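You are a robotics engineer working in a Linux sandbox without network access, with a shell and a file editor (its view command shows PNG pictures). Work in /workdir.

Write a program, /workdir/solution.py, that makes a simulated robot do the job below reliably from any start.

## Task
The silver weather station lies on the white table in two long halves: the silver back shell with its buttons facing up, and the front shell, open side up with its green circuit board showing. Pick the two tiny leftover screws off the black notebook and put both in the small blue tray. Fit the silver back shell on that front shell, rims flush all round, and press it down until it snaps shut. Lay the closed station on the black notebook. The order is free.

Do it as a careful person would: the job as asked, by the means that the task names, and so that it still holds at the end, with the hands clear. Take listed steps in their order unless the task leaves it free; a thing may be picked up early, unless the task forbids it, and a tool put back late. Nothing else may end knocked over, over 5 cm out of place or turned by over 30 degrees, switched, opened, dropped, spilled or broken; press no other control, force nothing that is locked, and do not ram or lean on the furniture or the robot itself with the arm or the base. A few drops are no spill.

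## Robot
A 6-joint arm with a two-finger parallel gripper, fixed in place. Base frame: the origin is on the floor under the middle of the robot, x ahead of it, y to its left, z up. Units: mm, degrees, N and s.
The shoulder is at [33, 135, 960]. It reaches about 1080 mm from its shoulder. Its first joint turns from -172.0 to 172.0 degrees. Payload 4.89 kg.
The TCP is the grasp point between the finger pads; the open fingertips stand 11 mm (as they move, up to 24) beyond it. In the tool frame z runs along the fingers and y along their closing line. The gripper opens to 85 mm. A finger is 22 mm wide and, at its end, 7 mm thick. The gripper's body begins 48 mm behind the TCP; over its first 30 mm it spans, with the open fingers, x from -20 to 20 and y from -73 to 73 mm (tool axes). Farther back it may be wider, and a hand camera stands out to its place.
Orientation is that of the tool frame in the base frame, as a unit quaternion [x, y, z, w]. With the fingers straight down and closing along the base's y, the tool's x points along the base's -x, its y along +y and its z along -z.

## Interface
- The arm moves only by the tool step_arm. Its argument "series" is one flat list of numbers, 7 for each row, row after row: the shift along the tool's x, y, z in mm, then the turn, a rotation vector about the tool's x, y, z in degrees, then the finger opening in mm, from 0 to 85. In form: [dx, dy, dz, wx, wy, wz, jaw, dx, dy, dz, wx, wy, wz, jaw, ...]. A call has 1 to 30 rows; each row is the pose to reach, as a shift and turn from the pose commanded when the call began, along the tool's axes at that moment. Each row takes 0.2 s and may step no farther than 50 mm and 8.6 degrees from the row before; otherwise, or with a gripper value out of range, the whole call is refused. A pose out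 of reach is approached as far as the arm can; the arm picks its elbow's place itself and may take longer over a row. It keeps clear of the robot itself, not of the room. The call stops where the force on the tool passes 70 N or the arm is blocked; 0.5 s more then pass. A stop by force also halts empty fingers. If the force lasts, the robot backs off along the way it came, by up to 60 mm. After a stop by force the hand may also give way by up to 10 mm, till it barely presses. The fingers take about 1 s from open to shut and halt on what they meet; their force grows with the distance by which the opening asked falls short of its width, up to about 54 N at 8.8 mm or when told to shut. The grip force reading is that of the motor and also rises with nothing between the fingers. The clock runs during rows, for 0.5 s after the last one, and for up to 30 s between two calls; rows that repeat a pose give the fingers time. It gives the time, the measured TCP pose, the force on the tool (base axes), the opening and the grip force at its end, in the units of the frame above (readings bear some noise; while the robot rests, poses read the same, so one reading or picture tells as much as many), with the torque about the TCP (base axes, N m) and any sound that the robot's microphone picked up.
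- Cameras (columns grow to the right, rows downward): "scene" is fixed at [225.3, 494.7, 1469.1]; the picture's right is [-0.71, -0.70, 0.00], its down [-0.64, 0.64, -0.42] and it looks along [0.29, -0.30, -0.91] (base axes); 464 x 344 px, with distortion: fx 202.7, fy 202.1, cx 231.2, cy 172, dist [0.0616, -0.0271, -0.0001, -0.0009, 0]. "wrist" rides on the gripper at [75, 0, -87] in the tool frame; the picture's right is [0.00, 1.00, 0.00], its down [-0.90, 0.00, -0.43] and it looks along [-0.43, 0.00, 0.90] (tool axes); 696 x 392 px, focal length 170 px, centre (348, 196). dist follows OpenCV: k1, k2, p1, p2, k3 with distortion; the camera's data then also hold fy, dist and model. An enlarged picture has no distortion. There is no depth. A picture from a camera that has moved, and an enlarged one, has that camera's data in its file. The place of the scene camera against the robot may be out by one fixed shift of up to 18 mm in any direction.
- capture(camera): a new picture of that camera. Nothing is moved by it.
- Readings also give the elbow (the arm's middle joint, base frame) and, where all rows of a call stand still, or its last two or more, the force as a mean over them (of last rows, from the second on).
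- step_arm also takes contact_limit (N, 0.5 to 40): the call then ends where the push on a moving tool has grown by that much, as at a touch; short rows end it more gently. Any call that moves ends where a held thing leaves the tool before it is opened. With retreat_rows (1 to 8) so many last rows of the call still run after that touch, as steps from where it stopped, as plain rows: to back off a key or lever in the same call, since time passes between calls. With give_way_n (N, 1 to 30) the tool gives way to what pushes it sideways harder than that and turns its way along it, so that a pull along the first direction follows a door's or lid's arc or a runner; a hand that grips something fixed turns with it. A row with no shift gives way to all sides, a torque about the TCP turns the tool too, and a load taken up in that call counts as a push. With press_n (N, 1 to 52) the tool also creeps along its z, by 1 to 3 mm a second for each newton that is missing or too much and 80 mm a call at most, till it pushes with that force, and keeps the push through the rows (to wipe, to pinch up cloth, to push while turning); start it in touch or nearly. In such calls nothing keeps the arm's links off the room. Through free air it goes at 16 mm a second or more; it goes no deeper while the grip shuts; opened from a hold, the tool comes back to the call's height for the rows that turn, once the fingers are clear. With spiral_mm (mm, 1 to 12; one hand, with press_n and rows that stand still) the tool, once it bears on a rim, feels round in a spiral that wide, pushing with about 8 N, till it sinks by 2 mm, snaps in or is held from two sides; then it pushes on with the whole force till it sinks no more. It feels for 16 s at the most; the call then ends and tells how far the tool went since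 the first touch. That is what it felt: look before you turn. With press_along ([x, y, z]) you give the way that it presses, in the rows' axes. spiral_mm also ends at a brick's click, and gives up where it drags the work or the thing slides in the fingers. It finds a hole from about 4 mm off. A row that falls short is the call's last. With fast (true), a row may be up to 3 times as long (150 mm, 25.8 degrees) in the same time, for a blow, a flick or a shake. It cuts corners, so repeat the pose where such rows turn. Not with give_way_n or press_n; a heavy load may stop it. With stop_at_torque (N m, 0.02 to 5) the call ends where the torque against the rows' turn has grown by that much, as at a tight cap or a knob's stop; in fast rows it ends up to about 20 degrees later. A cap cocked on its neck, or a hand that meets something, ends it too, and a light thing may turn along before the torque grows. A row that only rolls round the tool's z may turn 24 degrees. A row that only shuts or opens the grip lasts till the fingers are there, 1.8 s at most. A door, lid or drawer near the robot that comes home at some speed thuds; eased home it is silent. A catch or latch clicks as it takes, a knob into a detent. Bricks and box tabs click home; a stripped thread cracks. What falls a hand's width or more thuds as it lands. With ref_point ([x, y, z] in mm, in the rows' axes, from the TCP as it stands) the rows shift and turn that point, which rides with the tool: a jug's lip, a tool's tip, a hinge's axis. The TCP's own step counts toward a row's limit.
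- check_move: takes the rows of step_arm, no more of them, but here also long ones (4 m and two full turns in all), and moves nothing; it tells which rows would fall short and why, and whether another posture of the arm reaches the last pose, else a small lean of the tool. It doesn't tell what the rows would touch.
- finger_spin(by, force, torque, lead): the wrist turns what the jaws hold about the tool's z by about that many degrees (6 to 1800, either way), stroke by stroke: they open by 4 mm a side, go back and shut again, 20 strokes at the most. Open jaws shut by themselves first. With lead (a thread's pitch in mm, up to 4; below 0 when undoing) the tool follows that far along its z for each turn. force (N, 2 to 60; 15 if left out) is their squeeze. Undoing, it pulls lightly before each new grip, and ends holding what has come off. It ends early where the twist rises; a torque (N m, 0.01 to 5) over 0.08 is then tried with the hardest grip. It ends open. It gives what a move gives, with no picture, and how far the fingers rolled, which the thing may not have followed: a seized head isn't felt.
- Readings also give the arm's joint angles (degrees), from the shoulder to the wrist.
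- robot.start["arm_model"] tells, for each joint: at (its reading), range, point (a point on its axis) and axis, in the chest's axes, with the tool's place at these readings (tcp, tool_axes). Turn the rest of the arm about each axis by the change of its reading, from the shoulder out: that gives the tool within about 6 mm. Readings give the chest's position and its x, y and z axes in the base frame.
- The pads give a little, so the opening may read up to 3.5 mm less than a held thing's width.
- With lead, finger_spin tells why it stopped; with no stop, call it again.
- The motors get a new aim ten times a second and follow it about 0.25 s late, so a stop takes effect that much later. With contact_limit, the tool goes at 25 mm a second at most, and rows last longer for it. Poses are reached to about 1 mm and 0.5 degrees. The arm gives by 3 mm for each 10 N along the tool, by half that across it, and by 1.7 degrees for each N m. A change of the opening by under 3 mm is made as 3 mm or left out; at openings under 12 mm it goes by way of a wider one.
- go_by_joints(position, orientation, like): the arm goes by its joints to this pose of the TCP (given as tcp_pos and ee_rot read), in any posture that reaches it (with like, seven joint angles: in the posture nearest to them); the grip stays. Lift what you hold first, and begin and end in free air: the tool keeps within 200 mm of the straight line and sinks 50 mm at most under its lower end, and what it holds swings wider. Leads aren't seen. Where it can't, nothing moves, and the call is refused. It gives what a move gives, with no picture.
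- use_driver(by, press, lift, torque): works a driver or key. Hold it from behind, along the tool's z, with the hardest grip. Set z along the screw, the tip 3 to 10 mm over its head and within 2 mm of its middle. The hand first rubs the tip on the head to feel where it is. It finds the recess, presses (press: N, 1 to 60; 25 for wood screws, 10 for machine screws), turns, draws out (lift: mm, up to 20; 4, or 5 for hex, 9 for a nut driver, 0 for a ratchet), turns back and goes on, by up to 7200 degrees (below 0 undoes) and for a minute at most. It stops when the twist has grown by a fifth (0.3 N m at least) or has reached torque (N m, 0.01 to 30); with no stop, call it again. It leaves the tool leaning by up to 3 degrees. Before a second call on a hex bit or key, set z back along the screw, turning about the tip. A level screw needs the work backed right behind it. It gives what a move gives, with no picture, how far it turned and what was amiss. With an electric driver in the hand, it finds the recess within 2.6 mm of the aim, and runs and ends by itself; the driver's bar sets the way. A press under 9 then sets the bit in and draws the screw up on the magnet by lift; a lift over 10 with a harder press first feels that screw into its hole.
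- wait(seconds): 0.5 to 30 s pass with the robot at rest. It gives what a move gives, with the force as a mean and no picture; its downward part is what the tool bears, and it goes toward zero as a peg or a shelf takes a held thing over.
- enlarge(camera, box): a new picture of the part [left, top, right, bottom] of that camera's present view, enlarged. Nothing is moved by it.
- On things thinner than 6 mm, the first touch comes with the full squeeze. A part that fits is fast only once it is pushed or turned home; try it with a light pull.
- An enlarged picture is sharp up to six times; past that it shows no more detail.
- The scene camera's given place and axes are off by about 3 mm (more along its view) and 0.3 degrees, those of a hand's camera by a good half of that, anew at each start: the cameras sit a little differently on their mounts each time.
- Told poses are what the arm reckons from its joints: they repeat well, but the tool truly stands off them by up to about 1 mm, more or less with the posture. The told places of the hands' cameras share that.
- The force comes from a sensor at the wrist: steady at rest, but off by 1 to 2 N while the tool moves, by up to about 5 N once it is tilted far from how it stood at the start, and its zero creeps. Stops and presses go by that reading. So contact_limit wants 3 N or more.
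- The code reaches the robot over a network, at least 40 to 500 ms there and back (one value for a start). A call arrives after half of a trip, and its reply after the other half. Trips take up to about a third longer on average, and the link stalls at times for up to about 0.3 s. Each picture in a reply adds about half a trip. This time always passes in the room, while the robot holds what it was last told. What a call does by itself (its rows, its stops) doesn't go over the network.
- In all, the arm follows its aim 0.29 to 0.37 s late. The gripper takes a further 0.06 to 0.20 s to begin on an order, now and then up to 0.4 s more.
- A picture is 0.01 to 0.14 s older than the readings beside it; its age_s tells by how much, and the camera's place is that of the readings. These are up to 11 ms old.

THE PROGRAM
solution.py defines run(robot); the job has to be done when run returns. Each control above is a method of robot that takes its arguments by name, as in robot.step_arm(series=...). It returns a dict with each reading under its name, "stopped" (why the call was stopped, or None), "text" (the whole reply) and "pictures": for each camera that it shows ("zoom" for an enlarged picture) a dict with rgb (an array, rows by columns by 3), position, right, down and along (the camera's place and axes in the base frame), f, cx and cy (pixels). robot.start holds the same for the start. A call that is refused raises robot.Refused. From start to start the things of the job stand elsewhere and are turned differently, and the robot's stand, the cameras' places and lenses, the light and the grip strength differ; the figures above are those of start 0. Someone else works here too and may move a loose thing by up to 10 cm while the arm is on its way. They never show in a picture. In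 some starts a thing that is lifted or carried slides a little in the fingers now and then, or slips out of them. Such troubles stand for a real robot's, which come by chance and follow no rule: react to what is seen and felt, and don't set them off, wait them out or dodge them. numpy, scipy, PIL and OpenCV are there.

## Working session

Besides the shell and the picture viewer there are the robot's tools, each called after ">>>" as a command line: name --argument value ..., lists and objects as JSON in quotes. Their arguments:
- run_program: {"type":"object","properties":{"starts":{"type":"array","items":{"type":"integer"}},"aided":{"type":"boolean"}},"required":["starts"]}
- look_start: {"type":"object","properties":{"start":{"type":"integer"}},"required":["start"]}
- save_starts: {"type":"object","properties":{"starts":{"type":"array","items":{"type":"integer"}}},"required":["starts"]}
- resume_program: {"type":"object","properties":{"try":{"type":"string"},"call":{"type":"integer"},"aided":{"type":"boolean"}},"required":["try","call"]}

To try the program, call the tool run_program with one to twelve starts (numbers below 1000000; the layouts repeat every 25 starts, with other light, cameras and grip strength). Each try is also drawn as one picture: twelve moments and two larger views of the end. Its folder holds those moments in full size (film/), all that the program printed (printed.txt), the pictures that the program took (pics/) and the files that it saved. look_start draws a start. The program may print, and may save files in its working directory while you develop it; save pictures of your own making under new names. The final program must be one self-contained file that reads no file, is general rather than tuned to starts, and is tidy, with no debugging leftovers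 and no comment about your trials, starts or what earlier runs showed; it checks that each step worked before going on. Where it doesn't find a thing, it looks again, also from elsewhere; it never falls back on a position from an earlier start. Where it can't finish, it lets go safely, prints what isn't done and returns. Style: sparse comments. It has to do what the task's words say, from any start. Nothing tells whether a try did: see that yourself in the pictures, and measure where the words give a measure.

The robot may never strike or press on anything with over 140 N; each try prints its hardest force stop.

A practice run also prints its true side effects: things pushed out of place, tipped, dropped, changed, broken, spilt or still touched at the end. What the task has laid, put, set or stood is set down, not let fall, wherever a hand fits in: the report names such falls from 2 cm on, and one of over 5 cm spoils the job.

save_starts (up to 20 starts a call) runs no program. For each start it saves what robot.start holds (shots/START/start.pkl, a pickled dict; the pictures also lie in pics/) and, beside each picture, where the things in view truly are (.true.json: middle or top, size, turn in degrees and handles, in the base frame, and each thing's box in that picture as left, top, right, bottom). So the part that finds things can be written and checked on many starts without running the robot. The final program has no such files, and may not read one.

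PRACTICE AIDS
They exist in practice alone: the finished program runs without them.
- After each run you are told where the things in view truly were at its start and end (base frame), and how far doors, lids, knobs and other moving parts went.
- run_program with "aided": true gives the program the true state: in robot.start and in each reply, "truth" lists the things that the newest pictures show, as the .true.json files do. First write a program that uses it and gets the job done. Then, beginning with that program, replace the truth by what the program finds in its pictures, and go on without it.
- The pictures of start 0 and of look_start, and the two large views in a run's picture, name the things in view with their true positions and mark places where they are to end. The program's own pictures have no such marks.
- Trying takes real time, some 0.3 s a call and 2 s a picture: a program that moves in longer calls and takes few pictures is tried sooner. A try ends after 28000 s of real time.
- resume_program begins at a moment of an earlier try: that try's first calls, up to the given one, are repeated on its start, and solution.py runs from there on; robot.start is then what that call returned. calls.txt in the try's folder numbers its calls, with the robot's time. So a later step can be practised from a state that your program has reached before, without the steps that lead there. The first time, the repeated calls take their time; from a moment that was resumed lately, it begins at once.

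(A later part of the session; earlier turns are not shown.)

```bash
cd /workdir && ls && ls dev runs | head -80 && sed -n 1,330p dev/main.py
```

```text
__pycache__
dev
mont.py
mont2.py
pics
runs
shots
solution.py
start0
dev:
ba.py
base.py
build.sh
dbg.py
ex1.py
ex2.py
ex3.py
ex4.py
ex5.py
ex6.py
ex7.py
ex8.py
ex9.py
find.py
lamp.py
lamp2.py
m1.py
m2.py
main.py
ortho0.py
pose.py
show.py
sum.sh
t1.py
t2.py
t3.py
trials.py
v12.py
x1.py
x2.py
x3.py
x4.py

runs:
002_start1
004_start0
005_start0
006_start0
007_start0
008_start0
009_start0
010_start0
011_start0
012_start0
012_start1
012_start10
012_start11
012_start2
012_start3
012_start4
012_start5
012_start6
012_start7
012_start8
012_start9
013_start1
014_start1
015_start1
016_start0
016_start1
017_start0
017_start1
018_start0
018_start18
018_start2
018_start3
018_start4
018_start5
"""Close the weather station, put the loose screws in the tray and lay the station on the notebook."""
from collections import namedtuple

import cv2
import numpy as np
from scipy.optimize import least_squares
from scipy.spatial.transform import Rotation

UP = np.array([0.0, 0.0, 1.0])
TABLE = 760.0
CLEAR = TABLE + 95      # TCP height at which the hand passes over everything on the table
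TIP = 23.8              # nearly shut fingertips beyond the TCP
OPEN = 85.0

# Both shells have x toward the wide end; z is zero on the front's rim and on the back's top.
RIM = 12.0              # front shell's rim over the table
BACK = 19.5             # top of the loose back shell over the table
SHUT = 18.8             # back's top over the front's rim when snapped
SEATED = 19.85          # the same when it only rests on the catches
GRIP_X = -8.0
COVER = 13.0            # notebook's top over the table
POSTS = [(x, s * y) for x, y in ((-108, 21.74), (-22, 26.87), (92, 28)) for s in (1, -1)]
CHIPS = [(-88.85, 13.4), (-66.8, 5.4), (-44.83, 7.4), (-22.8, 9.4), (-0.8, 11.4), (21.2, 13.4)]
MARKS = {
    'front': [('post', (x, y, 0)) for x, y in POSTS] + [('chip', (x, y, -4.1)) for x, y in CHIPS],
    'back': [('hole', (x, y, 0)) for x, y in POSTS]
    + [('slits', (-29.2, 0, 0)), ('grill', (2.66, 0, 0)), ('keyhole', (81.95, 0, 0))],
}


class Trouble(Exception):
    """A step did not work; it may be tried again."""


# ---------------------------------------------------------------- geometry

class Pose(namedtuple('Pose', 'R p')):
    def at(self, x=0.0, y=0.0, z=0.0):
        return self.p + self.R @ (x, y, z)

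    def __matmul__(self, other):
        return Pose(self.R @ other.R, self.at(*other.p))

    def inverse(self):
        return Pose(self.R.T, -self.R.T @ self.p)

    def moved(self, shift):
        return Pose(self.R, self.p + shift)

    def at_height(self, z):
        return Pose(self.R, np.r_[self.p[:2], z])

    @property
    def yaw(self):
        return bearing(self.R[:, 0])

    @property
    def tilt(self):
        return np.degrees(np.arccos(min(1.0, abs(self.R[2, 2]))))


def bearing(v):
    return np.degrees(np.arctan2(v[1], v[0]))


def wrap(angle, period=360):
    return (angle + period / 2) % period - period / 2


def apart(a, b):
    return np.linalg.norm((a - b)[:2])


def turn(vector):
    return Rotation.from_rotvec(np.radians(vector)).as_matrix()


def turn_of(R):
    return np.degrees(Rotation.from_matrix(R).as_rotvec())


def level(yaw):
    return turn(yaw * UP)


def down(yaw, lean=0.0):
    """Tool axes with the camera's side toward yaw and the fingers leaning away from it."""
    return level(yaw) @ turn((180, 0, 0)) @ turn((0, -lean, 0))


# Columns: the picture's right, its down and the line of sight, in the tool's frame.
LENS = Pose(np.array([[0, -0.9022, -0.4313], [1, 0, 0], [0, -0.4313, 0.9022]]), np.array([75.0, 0, -87]))
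GRIP = Pose(down(180), np.array([GRIP_X, 0, 0]))


# ---------------------------------------------------------------- vision

def project(pic, X):
    d = np.asarray(X, float) - pic['position']
    depth = np.maximum(d @ pic['along'], 1e-3)
    return np.stack([pic['cx'] + pic['f'] * (d @ pic['right']) / depth,
                     pic['cy'] + pic['f'] * (d @ pic['down']) / depth], -1)


def slide_to(pic, X, z):
    """The point at height z on the line of sight through X."""
    ray = X - pic['position']
    return pic['position'] + ray * (z - pic['position'][2]) / ray[2]


def grid(a, b, res):
    return np.meshgrid(*(np.arange(-round(h / res), round(h / res) + 1) * res for h in (a, b)))


def flatten(pic, image, plane, a, b, res):
    """The image as it lies on a plane, and where that plane is in view past the hand."""
    x, y = grid(a, b, res)
    uv = project(pic, plane.p + x[..., None] * plane.R[:, 0] + y[..., None] * plane.R[:, 1]) - 0.5
    u, v = np.clip(uv, -1, 9999).astype(np.float32).transpose(2, 0, 1)
    across, along = (u - pic['cx']) / pic['f'], (v - pic['cy']) / pic['f']
    seen = (u > 0) & (u < image.shape[1] - 1) & (v > 0) & (v < image.shape[0] - 1)
    seen &= (along < 0.12) | ((abs(across) < 0.33) & (along < 0.64))
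    return cv2.remap(image, u, v, cv2.INTER_LINEAR, borderMode=cv2.BORDER_REPLICATE), seen


def blur(image, sigma):
    return cv2.GaussianBlur(image.astype(np.float32), (0, 0), sigma)


def brightness(rgb):
    return np.log(rgb.astype(np.float32).mean(2) + 20)


def blueness(rgb):
    c = np.log(rgb.astype(np.float32) + 20)
    blue = c[..., 2] - c[..., 0]
    return np.clip(blue - np.median(blue), 0, 0.8)


def box(x, y, x0, x1, half):
    return (x > x0) & (x < x1) & (abs(y) < half)


def outline(x, y):
    return (x > -116) & (x < 117 - y * y / 140) & (abs(y) < 35.6 + 0.0575 * x)


def draw_front(x, y):
    return np.select([box(x, y, 92, 109, 12), box(x, y, -97, 69, 18), outline(x, y)], [-0.3, -0.8, -1.6], 0.0)


def draw_back(x, y):
    holes = [np.hypot(x - a, y - b) < 2.6 for a, b in POSTS] + [np.hypot(x - 82, y) < 4, box(x, y, 82, 92, 1.6)]
    buttons = [np.hypot(x - 45.5, abs(y) - b) < 4.3 for b in (5.7, 17.2)]
    vents = box(x, y, -36, -22, 11) | box(x, y, -12, 17, 9)
    parts = [np.any(holes, 0), np.any(buttons, 0), box(x, y, 34, 56, 24), vents, box(x, y, 62, 74, 15)]
    return np.select(parts, [-0.9, -0.2, -0.9, -0.42, -0.1], -0.27)


Look = namedtuple('Look', 'draw feature size heights period least')
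LOOKS = {
    'front': Look(draw_front, brightness, (128, 52), (RIM,), 360, 0.70),
    'back': Look(draw_back, brightness, (112, 27), (BACK, RIM + SHUT, COVER + RIM + SHUT), 360, 0.70),
    'notebook': Look(lambda x, y: -1.1 * box(x, y, -105, 105, 77.5), brightness, (120, 92), (COVER,), 180, 0.75),
    'tray': Look(lambda x, y: 0.8 * box(x, y, -45, 45, 35), blueness, (62, 52), (10,), 180, 0.70),
}


def match(pic, image, look, centre, yaws, reach, res):
    """The best place of a thing's drawing for each yaw, as (score, pose), best first."""
    x, y = grid(*look.size, res)
    steps = (np.arange(4) - 1.5) * res / 4
    drawing = blur(np.mean([look.draw(x + i, y + j) for i in steps for j in steps], 0), 0.8)
    drawing -= drawing.mean()

    def mean(values, weights=np.ones_like(drawing)):
        return cv2.matchTemplate(values.astype(np.float32), weights, cv2.TM_CCORR) / drawing.size

    hits = []
    for yaw in yaws:
        plane = Pose(level(yaw), centre)
        flat, seen = flatten(pic, image, plane, look.size[0] + reach, look.size[1] + reach, res)
        if not seen.any():
            continue
        flat = blur(np.where(seen, flat - np.median(flat[seen]), 0), 0.7)
        contrast = np.maximum((mean(flat * flat) - mean(flat) ** 2) / drawing.var(), 0.3)
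        score = mean(flat, drawing) / drawing.var() / np.sqrt(contrast)
        score *= np.minimum(1, 2.5 / contrast) * np.clip(mean(seen) * 5 - 3.8, 0, 1)
        j, i = np.unravel_index(score.argmax(), score.shape)
        place = plane.at((i - (score.shape[1] - 1) / 2) * res, (j - (score.shape[0] - 1) / 2) * res)
        hits.append((score[j, i], Pose(plane.R, place)))
    return sorted(hits, key=lambda hit: -hit[0])


def spot(pic, kind, around, reach):
    """A thing's pose to a few millimetres, or None."""
    look = LOOKS[kind]
    image = look.feature(pic['rgb'])
    hits = [(look.least, None)]
    for height in look.heights:
        centre, guesses = np.r_[around[:2], TABLE + height], []
        for _, pose in match(pic, blur(image, 1.0), look, centre, np.arange(0, look.period, 6), reach, 3.0):
            if len(guesses) < 4 and all(apart(pose.p, g.p) > 30 or abs(wrap(pose.yaw - g.yaw)) > 20 for g in guesses):
                guesses.append(pose)
                hits += match(pic, image, look, pose.p, pose.yaw + np.arange(-6, 7), 10, 1.0)[:1]
    log('   spot', kind, [round(float(h[0]), 2) for h in hits[1:]], max(hits, key=lambda hit: hit[0])[1])  # dbg
    return max(hits, key=lambda hit: hit[0])[1]


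MARK_RES = 0.125


def draw_mark(kind):
    a, b = {'slits': (8, 13), 'grill': (16, 12), 'keyhole': (5, 5), 'chip': (2.25, 1.75)}.get(kind, (3.5, 3.5))
    x, y = grid(a, b, MARK_RES)
    r = np.hypot(x, y)

    def bars(width, *spec):
        return np.any([(abs(abs(x) - c) < width) & (abs(y) < half) for c, half in spec], 0)

    light = {'post': (r < 2.85) & (r > 0.75), 'hole': r > 2.55, 'chip': box(x, y, -1.2, 1.2, 0.75),
             'slits': ~bars(0.7, (2, 10.8), (6, 10.8)), 'grill': ~bars(0.8, (13.75, 6.9), (8.25, 8.5), (2.75, 10)),
             'keyhole': (r > 3.8) & ~box(x, y, 0, 9, 1.6)}[kind]
    return blur(light, 1.2), a, b


def find_mark(pic, plane, kind, reach):
    """The pixel of a small mark that lies within reach of the plane's origin, or None."""
    drawing, a, b = draw_mark(kind)
    flat, seen = flatten(pic, pic['rgb'], plane, a + reach, b + reach, MARK_RES)
    if not seen.any():
        return None
    score = cv2.matchTemplate(flat.astype(np.float32).mean(2), drawing, cv2.TM_CCOEFF_NORMED)
    score[cv2.matchTemplate((~seen).astype(np.float32), np.ones_like(drawing), cv2.TM_CCORR) > 0.5] = 0
    j, i = np.unravel_index(score.argmax(), score.shape)
    if score[j, i] < 0.78 or not (0 < i < score.shape[1] - 1 and 0 < j < score.shape[0] - 1):
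        return None

    def peak(before, top, after):
        return (after - before) / max(2 * (2 * top - before - after), 1e-9)

    x, y = i + peak(*score[j, i - 1:i + 2]), j + peak(*score[j - 1:j + 2, i])
    return project(pic, plane.at(x * MARK_RES - reach, y * MARK_RES - reach))


def fit_shell(pics, kind, pose):
    """A shell's full pose from its marks, given a rough one; None if too few marks agree."""
    for reach in (18, 4, 1.5):
        found = [(pic, mark, find_mark(pic, Pose(pose.R, pose.at(*mark)), name, reach))
                 for pic in pics for name, mark in MARKS[kind] if name != 'chip' or reach < 5]
        found = [f for f in found if f[2] is not None]
        if len(found) < 2:
            return None

        def changed(w, pose=pose):
            return Pose(pose.R @ turn(w[:3] / 2), pose.p + w[3:])

        def misses(w):
            trial = changed(w)
            return np.concatenate([project(pic, trial.at(*mark)) - pixel for pic, mark, pixel in found] + [w * stiff])

        stiff = np.array([1, 1, 0.1, 0.05, 0.05, 0.5]) * (0.5 if reach > 5 else 0.01)
        result = least_squares(misses, np.zeros(6), loss='soft_l1', f_scale=0.5)
        pose = changed(result.x)
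    errors = np.linalg.norm(result.fun[:-6].reshape(-1, 2), axis=1)
    good = np.array(list({mark for (_, mark, _), error in zip(found, errors) if error < 1.2}))
    log('   fit', kind, len(good), len(found), '%.2f' % errors.max(), pose)  # dbg
    return pose if len(good) >= 4 and np.ptp(good[:, 0]) > 60 and np.ptp(good[:, 1]) > 40 else None


def find_screws(pic, plane, a, b):
    """Poses (x along the shank) of the screws lying within a by b of the plane's origin."""
    res, margin = 0.25, 8
    red = np.log(pic['rgb'][..., 0].astype(np.float32) + 20)
    flat, seen = flatten(pic, red, plane, a + margin, b + margin, res)
    x, y = grid(a + margin, b + margin, res)
    flat = blur(flat, 1.0)
    ground = cv2.morphologyEx(flat, cv2.MORPH_OPEN, cv2.getStructuringElement(cv2.MORPH_ELLIPSE, (29, 29)))
    ground = cv2.morphologyEx(ground, cv2.MORPH_CLOSE, cv2.getStructuringElement(cv2.MORPH_ELLIPSE, (49, 49)))
    bright = (flat - ground > 0.3) & seen
    joined = cv2.dilate(bright.astype(np.uint8), cv2.getStructuringElement(cv2.MORPH_ELLIPSE, (13, 13)))
    count, labels = cv2.connectedComponents(joined)
    screws = []
    for label in range(1, count):
        group = labels == label
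        points = np.c_[x[group & bright], y[group & bright]]
        if len(points) * res ** 2 < 5 or not seen[group].all():
            continue
        axes = np.linalg.svd(points - points.mean(0), full_matrices=False)[2]
        spread = points @ axes.T
        length, width = np.ptp(spread, axis=0)
        middle = (spread.min(0) + spread.max(0)) / 2 @ axes
        log('   blob %.1f x %.1f area %.0f' % (length, width, len(points) * res ** 2), middle.round(1)) if length < 20 else 0  # dbg
        if 3.5 < length < 14 and 1.5 < width < 7 and abs(middle[0]) < a and abs(middle[1]) < b:
            screws.append(Pose(plane.R @ level(bearing(axes[0])), plane.at(*middle)))
    return screws


# ---------------------------------------------------------------- arm

class Arm:
    def __init__(self, robot):
        self.robot, self.reading = robot, robot.start
        self.aim, self.jaw = self.pose, OPEN

    @property
    def pose(self):
        return Pose(Rotation.from_quat(self.reading['ee_rot']).as_matrix(), np.array(self.reading['tcp_pos'], float))

    @property
    def opening(self):
        return self.reading['opening']

    @property
    def holding(self):
        return self.opening > 1 and self.reading['finger_force'] > 6

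    def row(self, pose):
        change = self.aim.inverse() @ pose
        return [float(v) for v in (*change.p, *turn_of(change.R), self.jaw)]

    def way(self, goal, step):
        """Poses on the straight line to the goal; the wrist rolls the way that avoids its end stop."""
        def split(pose):
            free = bearing(pose.p) + 170
            return np.r_[pose.p, free + wrap(pose.yaw - free), turn_of(down(pose.yaw).T @ pose.R)]

        a, b = split(self.aim), split(goal)
        n = max(1, np.linalg.norm((b - a)[:3]) / step, (abs(b[3] - a[3]) + np.linalg.norm((b - a)[4:])) / 8)
        return [Pose(down(c[3]) @ turn(c[4:]), c[:3]) for c in np.linspace(a, b, int(np.ceil(n)) + 1)[1:]]
```

```bash
cd /workdir && sed -n 330,720p dev/main.py; cat dev/build.sh dev/dbg.py dev/sum.sh dev/show.py
```

```text
        return [Pose(down(c[3]) @ turn(c[4:]), c[:3]) for c in np.linspace(a, b, int(np.ceil(n)) + 1)[1:]]

    def follow(self, poses, **options):
        """Run through the poses; returns why the arm stopped early, if it did."""
        for k in range(0, len(poses), 20):
            part = poses[k:k + 20]
            self.reading = self.robot.step_arm(series=[v for pose in part for v in self.row(pose)], **options)
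            self.aim = part[-1]
            log('     >', self.reading['time_s'], self.reading['tcp_pos'], self.reading['contact_force'], self.opening, self.reading['finger_force'], options, (self.reading['stopped'] or '')[:150], self.reading.get('heard', ''), 'SHORT' if 'short by' in self.reading['text'] else '')  # dbg
            if self.reading['stopped'] or 'short by' in self.reading['text']:
                self.aim = self.pose
                return self.reading['stopped'] or 'out of reach'
        return None

    def move(self, goal, step=40, hold=1):
        stop = self.follow(self.way(goal, step) + [goal] * hold)
        if stop:
            raise Trouble(stop)

    def rise(self, z, step=25):
        if self.aim.p[2] < z - 1:
            self.move(self.aim.at_height(z), step, hold=0)

    def travel(self, goal, jaw=OPEN):
        """Go with an empty hand, over the things on the table."""
        if apart(goal.p, self.aim.p) > 25 or np.linalg.norm(turn_of(self.aim.R.T @ goal.R)) > 15:
            self.rise(CLEAR)
            self.jaw = jaw
            if goal.p[2] < CLEAR:
                self.move(goal.at_height(CLEAR), hold=0)
        self.jaw = jaw
        self.move(goal, hold=3)

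    def grip(self, jaw, hold=3):
        self.jaw = jaw
        self.follow([self.aim] * hold)

    def touch(self, depth, force=4, step=1.0):
        """Go down until something is met; tells whether it was."""
        return bool(self.follow(self.way(self.aim.moved(-depth * UP), step), contact_limit=force))

    def press(self, forces):
        """Push down ever harder until a snap is heard, then back off."""
        start = self.pose
        for force in forces:
            self.follow([self.aim] * 8, press_n=force)
            snapped = 'snap' in str(self.reading.get('heard'))
            if snapped:
                break
        self.follow(self.way(self.aim.moved(60 * UP), 8) + [self.aim.moved(60 * UP)] * 2)
        self.aim = self.pose
        self.rise(start.p[2] + 25)
        return snapped

    def reaches(self, pose):
        outward = level(bearing(pose.p))[:, 0]
        reply = self.robot.check_move(series=self.row(pose.moved(25 * outward)))
        return 'every row is in reach' in reply

    def view(self, target, distance, lean=0, swing=0):
        """Bring the camera to look at a point, leaning the hand outward where it is far."""
        for lean in range(lean, 50, 10):
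            R = down(bearing(target) + 180 + swing, lean)
            pose = Pose(R, target - distance * (R @ turn((0, -10, 0)) @ UP) - R @ LENS.p)
            if self.reaches(pose):
                return self.travel(pose)
        raise Trouble('a place to look from is out of reach')

    def capture(self):
        return self.robot.capture(camera='wrist')['pictures']['wrist']

    def zoom(self, target, half):
        wide = self.robot.start['pictures']['wrist']
        height, width = wide['rgb'].shape[:2]
        x, y, z = (self.pose @ LENS).inverse().at(*target)
        size = np.array([half, half * height / width])
        middle = np.array([wide['cx'], wide['cy']]) + wide['f'] * np.array([x, y]) / z
        middle = np.clip(middle, size, (width, height) - size)
        corners = [int(v) for v in (*(middle - size), *(middle + size))]
        return self.robot.enlarge(camera='wrist', box=corners)['pictures']['zoom']


# ---------------------------------------------------------------- job

class Job:
    def __init__(self, robot):
        self.arm = Arm(robot)
        self.seen = {}
        self.front = None
        self.held = None
        self.mislaid = []
        self.skew = 0.0

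    def lookouts(self, kind):
        if kind in self.seen:
            yield self.seen[kind].p
        scene = self.arm.robot.start['pictures']['scene']
        watched = slide_to(scene, scene['position'] + scene['along'], TABLE)
        for swing, radius in ((0, 730), (0, 900), (22, 730), (-22, 730), (15, 900), (-15, 900), (0, 580),
                              (45, 700), (-45, 700)):
            centre = np.mean([pose.p for pose in self.seen.values()], 0) if self.seen else watched
            yield level(bearing(centre) + swing) @ (radius, 0, TABLE)

    def find(self, kind):
        """A thing's rough pose, from a picture taken straight toward it."""
        log('find', kind)  # dbg
        for target in self.lookouts(kind):
            for _ in range(3):
                self.arm.view(target, 275, lean=20)
                pic = self.arm.capture()
                for other in LOOKS:
                    if other != kind and other not in self.seen:
                        pose = spot(pic, other, target, 380)
                        if pose is not None:
                            self.seen[other] = pose
                pose = spot(pic, kind, target, 380)
                if pose is None:
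                    break
                self.seen[kind] = pose
                if apart(pose.p, target) < 120:
                    return pose
                target = pose.p
        raise Trouble(f'the {kind} was not found')

    def measure(self, kind, guess, places=(-95, -20, 80), half=100):
        return fit_shell([self.arm.zoom(guess.at(x), half) for x in places], kind, guess)

    def locate(self, kind):
        """A shell's exact pose, measured with the open hand right above its middle."""
        pose = self.seen.get(kind) or self.find(kind)
        for _ in range(5):
            above = (Pose(level(pose.yaw), pose.p) @ GRIP).moved(60 * UP)
            self.arm.travel(above)
            exact = self.measure(kind, pose)
            if exact and np.linalg.norm(exact.p - pose.p) < 12:
                self.seen[kind] = exact
                return exact
            pose = exact or self.find(kind)
        raise Trouble(f'the {kind} shell could not be measured')

    def grasp(self, top, depth):
        """Take the back shell, or the whole station, by its long sides."""
        arm = self.arm
        if top.tilt > 15:
            raise Trouble('the shell lies too steeply to be gripped')
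        goal = (top @ GRIP).moved(-depth * UP)
        arm.move(goal.at_height(top.p[2] + 22), step=20, hold=0)
        if arm.follow(arm.way(goal, 5) + [goal], contact_limit=6):
            raise Trouble('a finger met something on its way down')
        arm.grip(55, hold=5)
        self.held = arm.pose.inverse() @ top
        if not 66 < arm.opening < 78:
            raise Trouble('the grip missed the shell')

    def in_hand(self):
        """The pose of the held shell; keeps track of how it sits in the fingers."""
        arm = self.arm
        pose = arm.opening > 60 and self.measure('back', arm.pose @ self.held, (-95, -15), 120)
        if not pose:
            raise Trouble('the shell has slipped')
        self.held = arm.pose.inverse() @ pose
        self.seen['back'] = pose
        self.skew = self.held.p[1]      # the shell is truly centred, so this is the camera's error
        log('   held', self.held)  # dbg
        return pose

    def carry(self, pose, step=25, hold=1):
        self.arm.move(pose @ self.held.inverse(), step, hold)

    def let_go(self):
        """Set down whatever is held and take the hand clear."""
        arm = self.arm
        if arm.holding:
            arm.touch(arm.aim.p[2] - TABLE, step=2)
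            arm.grip(min(OPEN, arm.opening + 14))
        self.held = None
        arm.follow(arm.way(arm.aim.at_height(max(CLEAR, arm.aim.p[2])), 15))

    # ------------------------------------------------------------ closing the station

    def misfit(self, back):
        """How far the back's ends stand beside, and how high over, their places on the front."""
        ends = np.array([self.front.inverse().at(*back.at(x)) - (x, 0, 0) for x in (-110, 110)])
        log('   misfit', ends.round(2).tolist())  # dbg
        return np.linalg.norm(ends[:, :2], axis=1).max(), ends[:, 2].max()

    def seat(self):
        """Lower the held back shell onto the front one until the rims engage."""
        arm = self.arm
        high = TABLE + BACK + 30
        for _ in range(5):
            arm.move(arm.aim.moved((high - (arm.pose @ self.held).p[2]) * UP), step=8)
            self.in_hand()
            side = self.front.R[:, 1] * np.sign(self.front.R[:, 1] @ self.front.p)
            self.carry(self.front.moved(85 * side).at_height(high), hold=3)
            front = self.measure('front', self.front, (-95, -10))
            if not front:
                raise Trouble('the front shell is not where it was')
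            self.seen['front'] = self.front = Pose(level(front.yaw), np.r_[front.p[:2], self.front.p[2]])
            self.carry(self.front.at_height(high), hold=0)
            self.carry(self.front.moved((SEATED + 9) * UP), step=6, hold=2)
            for gap in (6, 3.5):
                back = self.in_hand()
                self.misfit(back)  # dbg
                arm.move(self.front.moved((SEATED + gap) * UP) @ back.inverse() @ arm.aim, step=2, hold=2)
            arm.touch(8, force=5, step=0.7)
            beside, over = self.misfit(self.in_hand())
            if beside < 1.5 and over < SEATED + 0.8:
                return
        raise Trouble('the rims did not engage')

    def close_station(self):
        arm = self.arm
        if self.front is None:
            front = self.locate('front')
            self.front = Pose(level(front.yaw), front.p)
        back = self.locate('back')
        beside, over = self.misfit(back)
        if beside > 3 or over > SEATED + 0.4:
            self.grasp(back, 0)
            self.seat()
            arm.grip(OPEN)
            self.held = None
            back = self.locate('back')
            beside, over = self.misfit(back)
            if beside > 3 or over > SEATED + 0.4:
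                raise Trouble('the back shell does not sit flush')
        arm.grip(0)
        arm.move(Pose(down(back.yaw + 180), back.p + (TIP + 6) * UP), step=15)
        if not arm.touch(10):
            raise Trouble('the fingers did not meet the shell')
        snapped = arm.press((30, 38, 45, 52))
        _, over = self.misfit(self.locate('back'))
        if over > SHUT + (0.7 if snapped else 0.35):
            raise Trouble('the station did not snap shut')

    # ------------------------------------------------------------ screws

    def screws_in_tray(self):
        tray = self.find('tray')
        self.arm.view(tray.p, 200)
        tray = self.seen['tray'] = spot(self.arm.capture(), 'tray', tray.p, 130) or tray
        return find_screws(self.arm.zoom(tray.p, 75), tray.at_height(TABLE + 5), 42, 32)

    def screws_on_notebook(self):
        book = self.find('notebook')
        self.arm.view(book.p, 200, swing=wrap(book.yaw + 90 - bearing(book.p), 180))
        pic = self.arm.zoom(book.p, 150)
        return find_screws(pic, book.moved(1.5 * UP), 103, 76)

    def hover(self, screw):
        """Line the fingers up with a screw from just above it; returns its pose as seen from there."""
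        for _ in range(4):
            free = bearing(screw.p) + 180
            above = Pose(down(free + wrap(screw.yaw - free, 180)), screw.p + (TIP + 20) * UP)
            self.arm.travel(above, jaw=18)
            near = find_screws(self.arm.zoom(screw.p, 58), Pose(level(above.yaw), screw.p), 15, 12)
            if not near:
                raise Trouble('the screw is not where it was')
            last, screw = screw, min(near, key=lambda s: apart(s.p, screw.p))
            log('   screw', screw)  # dbg
            if apart(screw.p, last.p) < 3 and abs(wrap(screw.yaw - last.yaw, 180)) < 10:
                break
        return Pose(level(above.yaw), screw.p)

    def pick_screw(self, screw):
        """A gentle pinch rides over the head less often; a screw that stands upright needs a full one."""
        arm = self.arm
        for jaw in (2.5, 2.5, 0, 2.5, 0):
            screw = self.hover(screw)
            arm.move(Pose(down(screw.yaw), screw.at(0, self.skew, TIP + 3)), step=8, hold=2)
            if not arm.touch(12, force=3):
                raise Trouble('the fingers did not meet the ground under the screw')
            arm.grip(jaw, hold=4)
            arm.follow(arm.way(arm.aim.moved(7 * UP), 3) + [arm.aim.moved(7 * UP)])
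            if arm.holding:
                return
            log('MISS')  # dbg
        raise Trouble('the fingers missed the screw')

    def drop_screw(self, taken):
        """Carry the held screw low, round the station, and set it on the tray's floor."""
        arm, tray = self.arm, self.seen['tray']
        high = TABLE + 36
        place = max((tray.at(x) for x in (-13, 13)), key=lambda p: min((apart(p, s.p) for s in taken), default=0))
        for lean in range(0, 50, 10):
            R = down(bearing(place) + 180, lean)
            lowest = Pose(R, np.r_[place[:2], TABLE] - R @ (0, 0, TIP) + 11 * np.sin(np.radians(lean)) * UP)
            if arm.reaches(lowest.moved((high - TABLE) * UP)) and arm.reaches(lowest):
                break
        arm.rise(high + TIP, step=8)
        station = self.seen['back']
        here, there = (station.inverse().at(*p) for p in (arm.aim.p, place))
        if abs(here[1]) < 80 and abs(here[0]) > 130 and there[0] * np.sign(here[0]) < 150:
            corner = station.at(150 * np.sign(here[0]), 80 * np.sign(there[1]))
            arm.move(Pose(arm.aim.R, np.r_[corner[:2], high + TIP]), step=25, hold=0)
        arm.move(lowest.moved((high - TABLE) * UP), step=25, hold=2)
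        arm.capture()  # dbg
        arm.move(lowest.moved(24 * UP), step=8, hold=0)
        arm.touch(26, force=3, step=1.3)
        if not arm.holding:
            raise Trouble('the screw was lost on the way')
        arm.move(arm.aim.moved(1.5 * UP), hold=0)
        arm.grip(14)
        arm.rise(CLEAR, step=12)

    def clear_screws(self):
        taken = self.screws_in_tray()
        while len(taken) < 2:
            lying = self.screws_on_notebook()
            if not lying:
                raise Trouble('a screw is missing')
            self.pick_screw(lying[0])
            self.drop_screw(taken)
            before, taken = len(taken), self.screws_in_tray()
            if len(taken) <= before:
                raise Trouble('the screw is not in the tray')

    # ------------------------------------------------------------ laying the station

    def lay_station(self):
        arm = self.arm
        book = self.find('notebook')
        top = self.locate('back')
        height = TABLE + COVER + RIM + SHUT
        goal = Pose(level(top.yaw + wrap(book.yaw - top.yaw, 180)), book.p)
        self.grasp(top, 11)
        arm.move(arm.aim.moved((height + 14 - top.p[2]) * UP), step=6)
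        self.in_hand()
        self.carry(goal.at_height(height + 14), hold=2)
        arm.capture()  # dbg
        self.in_hand()
        self.carry(goal.at_height(height + 6), step=5)
        arm.touch(16, force=5)
        self.seen['back'] = arm.pose @ self.held
        arm.grip(OPEN)
        self.held = None
        top = self.locate('back')
        if apart(top.p, book.p) > 25 or top.tilt > 2 or abs(top.p[2] - height) > 5:
            raise Trouble('the station does not lie flat on the notebook')


def attempt(job, step, tries):
    for _ in range(tries):
        try:
            log('STEP', step.__name__)  # dbg
            step()
            return True
        except (Trouble, job.arm.robot.Refused) as why:
            print(f'{step.__name__}: {why}')
            job.let_go()
    return False


def run(robot):
    job = Job(robot)
    closed = attempt(job, job.close_station, 5)
    cleared = attempt(job, job.clear_screws, 6)
    laid = closed and attempt(job, job.lay_station, 4)
    job.let_go()
    for done, what in ((closed, 'closing the station'), (cleared, 'putting both screws in the tray'),
                       (laid, 'laying the station on the notebook')):
        if not done:
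            print('Not done:', what)
#!/bin/bash
cd /workdir
if [ "$1" = final ]; then grep -v '# dbg$' dev/main.py > solution.py; else cat dev/main.py dev/dbg.py "$@" > solution.py; fi
python3 -m py_compile solution.py && wc -l solution.py


_LOG = []
def log(*a):
    def f(x):
        if isinstance(x, Pose):
            return '%s ypr%s' % (x.p.round(2), Rotation.from_matrix(x.R).as_euler('ZYX', degrees=True).round(2))
        return str(x)
    with open('log.txt', 'a') as fh:
        fh.write(' '.join(f(x) for x in a) + '\n')
#!/bin/bash
cd /workdir
for d in runs/$1*; do echo "== $d"; grep -hE 'STEP|MISS|left the tool|70 N|blocked|SHORT|snap|thud' $d/log.txt | cut -c1-130; cat $d/printed.txt | tail -8; done
import cv2,numpy as np,glob,sys
d=sys.argv[1]; lo=int(sys.argv[2]) if len(sys.argv)>2 else 0; hi=int(sys.argv[3]) if len(sys.argv)>3 else 999
cols=int(sys.argv[4]) if len(sys.argv)>4 else 3
d=sorted(glob.glob(f'runs/{d}*'))[0]
fs=[f for f in sorted(glob.glob(d+'/pics/*.png')) if not f.split('/')[-1].startswith('000')]
print(len(fs)); fs=fs[lo:hi]
I=[]
w=1860//cols if cols>2 else 696; h=w*392//696
for f in fs:
    im=cv2.resize(cv2.imread(f),(w,h),interpolation=cv2.INTER_AREA); cv2.putText(im,f.split('/')[-1][:-4],(5,20),0,0.6,(0,0,255),2); I.append(im)
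while len(I)%cols: I.append(I[0]*0)
cv2.imwrite('pics/a.png',np.vstack([np.hstack(I[i:i+cols]) for i in range(0,len(I),cols)]))
```

```bash
cd /workdir && cat runs/018_start2/log.txt | cut -c1-200 | head -120; cat runs/018_start2/calls.txt | head -70
```

```text
STEP close_station
find front
     > 4.0 [502.2, 477.6, 942.3] [-0.5, -0.2, 0.0] 85.2 0.1 {}   
   spot back [0.86, 0.57, 0.53, 0.54, 0.76, 0.58, 0.52, 0.53, 0.6, 0.59, 0.56, 0.51] [314.44 747.3  779.5 ] ypr[-45.   0.   0.]
   spot notebook [0.86, 0.6, 0.61, 0.54] [709.26 319.45 773.  ] ypr[135.   0.   0.]
   spot tray [0.53, 0.52, 0.47, 0.43] None
   spot front [0.82, 0.58, 0.54, 0.34] [527.68 529.88 772.  ] ypr[-45.   0.   0.]
     > 13.1 [521.8, 535.8, 855.2] [0.0, -0.3, -0.2] 85.2 0.1 {}   
     > 14.9 [521.8, 535.8, 832.4] [0.3, -0.3, 0.0] 85.2 0.0 {}   
   fit front 12 14 0.52 [531.18 532.39 773.64] ypr[-4.495e+01 -2.000e-02  2.000e-02]
     > 17.8 [521.5, 535.6, 855.6] [0.1, -0.2, 0.4] 85.2 0.1 {}   
     > 20.4 [308.5, 752.9, 855.2] [0.3, -0.2, 0.4] 85.2 0.1 {}   
     > 22.2 [308.4, 752.8, 840.1] [0.0, -0.2, 0.9] 85.2 0.1 {}   
   fit back 9 9 0.22 [319.23 744.78 781.6 ] ypr[-44.87  -0.09  -1.03]
   misfit [[-300.05, 0.41, 7.78], [-300.05, 0.72, 8.13]]
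     > 25.5 [313.6, 750.2, 804.0] [0.0, 0.0, -0.2] 85.2 0.0 {}   
     > 27.7 [313.3, 750.5, 781.9] [0.3, 0.2, 0.3] 85.2 0.1 {'contact_limit': 6}   
     > 30.2 [313.3, 750.5, 782.3] [0.5, 0.0, 1.2] 72.5 54.4 {}   
     > 32.3 [313.3, 750.2, 809.5] [0.3, 0.0, -1.4] 72.5 53.9 {}   
   fit back 6 6 0.34 [320.22 745.81 808.45] ypr[-4.486e+01  1.000e-02 -1.150e+00]
   held [-7.99  1.81  1.06] ypr[179.83  -0.25 179.74]
     > 37.8 [584.2, 597.1, 810.8] [-0.1, -0.2, -1.1] 72.5 53.8 {}   
   fit front 8 8 0.49 [531.32 532.19 773.76] ypr[-44.91  -0.11  -0.14]
     > 40.7 [524.1, 536.4, 811.0] [0.3, 0.3, -0.4] 72.5 53.7 {}   
     > 42.5 [524.4, 536.6, 803.3] [0.3, 0.3, -1.0] 72.5 53.9 {}   
   fit back 6 6 0.43 [531.31 532.41 802.63] ypr[-44.88  -0.08  -0.14]
   held [-7.85  1.93  0.71] ypr[ 1.7985e+02 -1.3000e-01  1.7978e+02]
   misfit [[-0.16, 0.08, 28.83], [-0.16, 0.22, 29.13]]
     > 45.5 [524.6, 536.8, 800.5] [0.2, -0.2, -0.4] 72.5 53.7 {}   
   fit back 6 6 0.64 [531.68 532.4  799.87] ypr[-44.82  -0.07  -0.19]
   held [-8.11  1.9   0.66] ypr[ 1.7980e+02 -1.4000e-01  1.7972e+02]
   misfit [[0.11, 0.22, 26.09], [0.11, 0.57, 26.36]]
     > 48.5 [524.1, 536.5, 797.7] [0.5, 0.3, -0.8] 72.5 53.9 {}   
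     > 51.1 [524.2, 536.4, 794.9] [0.4, 0.2, -0.6] 72.5 54.0 {'contact_limit': 5} stopped in row 9: the force on the tool changed by as much as was asked; the commanded pose now lies on the row's line
   fit back 6 6 0.73 [531.21 531.94 794.  ] ypr[-4.483e+01  2.000e-02 -2.000e-02]
   held [-8.1   1.8   0.95] ypr[179.8   -0.25 179.63]
   misfit [[0.1, -0.42, 20.39], [0.1, -0.09, 20.32]]
     > 54.3 [524.2, 536.4, 795.0] [0.0, -0.5, 0.1] 84.8 0.1 {}   
     > 56.2 [525.2, 536.8, 853.7] [0.0, -0.5, -0.4] 84.8 0.0 {}   
   fit back 9 9 0.33 [530.88 531.89 794.16] ypr[-44.92  -0.06   0.12]
   misfit [[-0.09, -0.51, 20.39], [-0.09, -0.54, 20.64]]
     > 59.5 [525.2, 537.0, 854.8] [0.4, -0.3, -0.5] 84.8 0.1 {}   
STEP close_station
     > 61.3 [525.2, 537.0, 854.7] [0.3, -0.3, -0.4] 84.8 0.0 {}   
   fit back 9 9 0.33 [530.99 531.85 794.32] ypr[-44.92  -0.05   0.15]
   misfit [[0.01, -0.47, 20.57], [0.01, -0.48, 20.78]]
     > 64.6 [525.1, 537.0, 816.2] [0.3, 0.4, 0.0] 84.8 0.1 {}   
     > 66.7 [525.1, 536.9, 794.2] [-0.2, -0.3, 0.7] 84.8 0.0 {'contact_limit': 6}   
     > 69.3 [525.1, 536.9, 794.6] [-0.1, -0.6, -0.2] 72.5 53.5 {}   
     > 70.9 [524.9, 536.7, 810.0] [0.7, -0.2, -1.0] 72.5 53.9 {}   
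   fit back 6 6 0.37 [531.67 532.53 808.84] ypr[-4.492e+01  8.000e-02  4.000e-02]
   held [-7.73  1.83  1.19] ypr[ 1.7989e+02 -1.2000e-01  1.7953e+02]
     > 74.5 [584.3, 596.0, 811.2] [-0.1, 0.1, -1.3] 72.5 54.2 {}   
   fit front 8 8 0.43 [531.9  532.58 773.79] ypr[-44.93  -0.07  -0.11]
     > 77.4 [525.0, 536.3, 810.4] [0.2, 0.7, -0.7] 72.5 53.4 {}   
     > 79.1 [525.1, 536.5, 803.7] [-0.1, 0.4, -0.2] 72.5 53.7 {}   
   fit back 6 6 0.37 [531.96 532.08 803.08] ypr[-4.488e+01 -4.000e-02 -2.000e-02]
   held [-7.98  1.72  0.64] ypr[179.85   0.   179.47]
   misfit [[0.4, -0.41, 29.36], [0.4, -0.22, 29.52]]
     > 82.2 [524.7, 537.7, 800.2] [-0.4, 0.3, -0.4] 72.5 53.8 {}   
   fit back 6 6 0.40 [531.47 533.54 799.56] ypr[-4.492e+01  0.000e+00  3.000e-02]
   held [-7.73  1.85  0.66] ypr[ 1.7989e+02 -4.0000e-02  1.7952e+02]
   misfit [[-0.97, 0.35, 25.92], [-0.97, 0.4, 25.91]]
     > 85.2 [525.1, 536.3, 797.7] [-0.3, 0.2, -0.9] 72.5 53.8 {}   
     > 87.8 [524.9, 536.4, 794.5] [-0.4, -0.1, 2.3] 72.5 54.1 {'contact_limit': 5} stopped in row 9: the force on the tool changed by as much as was asked; the commanded pose now lies on the row's lin
   fit back 6 6 0.47 [532.08 532.06 793.96] ypr[-4.492e+01 -1.000e-02  3.000e-02]
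   held [-8.15  2.01  0.56] ypr[ 1.7989e+02 -2.0000e-02  1.7952e+02]
   misfit [[0.5, -0.26, 20.29], [0.5, -0.22, 20.34]]
     > 91.0 [524.9, 536.4, 794.6] [0.2, 0.0, 0.8] 84.8 0.1 {}   
     > 92.9 [526.6, 536.9, 854.2] [-0.1, -0.2, -1.0] 84.8 0.1 {}   
   fit back 9 9 0.30 [531.97 532.27 794.05] ypr[-44.91  -0.09   0.12]
   misfit [[0.27, -0.21, 20.24], [0.27, -0.12, 20.59]]
     > 96.0 [526.6, 537.0, 854.7] [-0.1, 0.1, -0.8] 84.8 0.1 {}   
STEP close_station
     > 97.7 [526.4, 536.9, 853.9] [-0.8, 0.6, -0.7] 84.8 0.0 {}   
   fit back 9 9 0.28 [531.96 532.25 794.11] ypr[-44.91  -0.08   0.14]
   misfit [[0.28, -0.23, 20.32], [0.28, -0.14, 20.62]]
     > 101.1 [526.6, 537.2, 816.0] [0.2, 0.6, 0.0] 84.8 0.0 {}   
     > 103.4 [526.7, 537.2, 794.0] [0.0, 0.7, 0.1] 84.8 0.0 {'contact_limit': 6}   
     > 106.0 [526.7, 537.2, 794.5] [0.1, 0.0, 0.7] 72.5 54.5 {}   
     > 107.5 [526.5, 537.3, 809.6] [0.2, 0.5, -1.5] 72.5 53.9 {}   
   fit back 6 6 0.36 [533.01 533.33 809.06] ypr[-4.484e+01  0.000e+00  3.000e-02]
   held [-7.41  1.79  0.54] ypr[1.7981e+02 6.0000e-02 1.7957e+02]
     > 111.1 [586.4, 596.0, 810.4] [0.1, -0.8, -1.4] 72.5 53.3 {}   
   fit front 8 8 0.54 [532.78 533.   773.55] ypr[-4.487e+01 -1.000e-02 -1.300e-01]
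     > 114.0 [527.1, 536.9, 809.7] [0.0, 0.5, -0.8] 72.5 54.0 {}   
     > 115.8 [526.8, 536.6, 803.0] [-0.3, -0.2, -0.3] 72.5 53.7 {}   
   fit back 6 6 0.61 [533.32 532.52 802.73] ypr[-45.32   0.15   0.17]
   held [-7.48  1.8   0.27] ypr[1.7978e+02 1.0000e-02 1.7949e+02]
   misfit [[0.73, 0.9, 29.36], [0.72, -0.81, 28.8]]
     > 118.9 [525.8, 536.9, 799.5] [-0.2, 0.2, -0.3] 72.5 53.6 {}   
   fit back 6 6 0.43 [532.45 533.3  799.24] ypr[-44.84   0.15   0.24]
   held [-7.25  2.16  0.27] ypr[1.7981e+02 1.0000e-02 1.7956e+02]
   misfit [[-0.44, -0.09, 25.88], [-0.44, 0.05, 25.31]]
     > 122.0 [526.7, 536.5, 797.3] [0.1, 0.2, -0.8] 72.5 53.5 {}   
     > 124.8 [527.0, 536.9, 794.3] [0.0, 0.2, 0.8] 72.5 54.2 {'contact_limit': 5} stopped in row 10: the force on the tool changed by as much as was asked; the commanded pose now lies on the row's lin
   fit back 6 6 0.45 [533.24 533.3  794.37] ypr[-4.487e+01 -1.000e-02 -1.200e-01]
   held [-6.96  1.87 -0.06] ypr[ 1.7984e+02 -1.0000e-02  1.7962e+02]
   misfit [[0.12, 0.53, 20.7], [0.12, 0.55, 20.75]]
     > 127.6 [526.5, 536.9, 809.4] [-1.1, 0.2, -1.7] 72.5 53.6 {}   
   fit back 6 6 0.36 [532.86 533.1  808.85] ypr[-4.486e+01  1.000e-02 -2.500e-01]
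   held [-7.19  1.81  0.54] ypr[1.7983e+02 8.0000e-02 1.7954e+02]
     > 131.2 [585.8, 596.6, 809.8] [-0.1, -0.4, -1.1] 72.5 54.0 {}   
   fit front 8 8 0.49 [533.29 532.79 773.68] ypr[-44.85  -0.11  -0.13]
     > 134.2 [526.4, 536.3, 809.9] [0.1, -0.3, -0.6] 72.5 53.5 {}   
     > 136.0 [526.5, 536.5, 803.3] [-0.5, 0.4, -0.3] 72.5 54.2 {}   
   fit back 6 6 0.40 [532.93 532.82 802.38] ypr[-44.88   0.09  -0.23]
   held [-7.15  1.94  0.91] ypr[179.85  -0.   179.55]
   misfit [[-0.28, -0.18, 28.92], [-0.28, -0.28, 28.56]]
     > 139.0 [526.5, 536.5, 799.9] [0.0, 0.4, -0.6] 72.5 53.9 {}   
   fit back 6 6 0.37 [532.75 532.74 799.69] ypr[-44.86  -0.34   0.37]
   held [-7.08  1.76  0.25] ypr[179.83   0.18 179.56]
   misfit [[-0.35, -0.4, 25.39], [-0.35, -0.43, 26.7]]
     > 142.1 [527.3, 536.4, 797.4] [-0.7, 0.4, -0.4] 72.5 53.4 {}   
     > 144.9 [527.3, 536.5, 794.6] [-0.5, -0.1, 1.0] 72.5 53.7 {'contact_limit': 5} stopped in row 9: the force on the tool changed by as much as was asked; the commanded pose now lies on the row's li
   fit back 6 6 0.43 [533.95 532.72 794.15] ypr[-44.81   0.    -0.17]
   held [-7.37  2.03  0.44] ypr[1.7978e+02 1.3000e-01 1.7952e+02]
   misfit [[0.51, 0.34, 20.51], [0.51, 0.5, 20.51]]
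     > 148.0 [527.4, 536.5, 794.6] [-0.5, -0.1, 0.2] 85.2 0.1 {}   
     > 150.0 [528.1, 538.0, 853.2] [-1.2, 0.0, -0.2] 85.2 0.1 {}   
1 0.2 s check_move
2 4.0 s step_arm
3 4.3 s capture
4 13.1 s step_arm
5 14.9 s step_arm
6 15.2 s enlarge
7 15.7 s enlarge
8 16.2 s enlarge
9 17.8 s step_arm
10 20.4 s step_arm
11 22.2 s step_arm
12 22.6 s enlarge
13 23.1 s enlarge
14 23.6 s enlarge
15 25.5 s step_arm
16 27.7 s step_arm
17 30.2 s step_arm
18 32.3 s step_arm
19 32.6 s enlarge
20 33.2 s enlarge
21 37.8 s step_arm
22 38.1 s enlarge
23 38.6 s enlarge
24 40.7 s step_arm
25 42.5 s step_arm
26 42.8 s enlarge
27 43.3 s enlarge
28 45.5 s step_arm
29 45.8 s enlarge
30 46.3 s enlarge
31 48.5 s step_arm
32 51.1 s step_arm
33 51.4 s enlarge
34 51.9 s enlarge
35 54.3 s step_arm
36 56.2 s step_arm
37 56.6 s enlarge
38 57.2 s enlarge
39 57.7 s enlarge
40 59.5 s step_arm
41 61.3 s step_arm
42 61.6 s enlarge
43 62.1 s enlarge
44 62.6 s enlarge
45 64.6 s step_arm
46 66.7 s step_arm
47 69.3 s step_arm
48 70.9 s step_arm
49 71.2 s enlarge
50 71.7 s enlarge
51 74.5 s step_arm
52 74.9 s enlarge
53 75.3 s enlarge
54 77.4 s step_arm
55 79.1 s step_arm
56 79.5 s enlarge
57 80.0 s enlarge
58 82.2 s step_arm
59 82.5 s enlarge
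60 83.0 s enlarge
61 85.2 s step_arm
62 87.8 s step_arm
63 88.1 s enlarge
64 88.6 s enlarge
65 91.0 s step_arm
66 92.9 s step_arm
67 93.2 s enlarge
68 93.7 s enlarge
69 94.3 s enlarge
70 96.0 s step_arm
```

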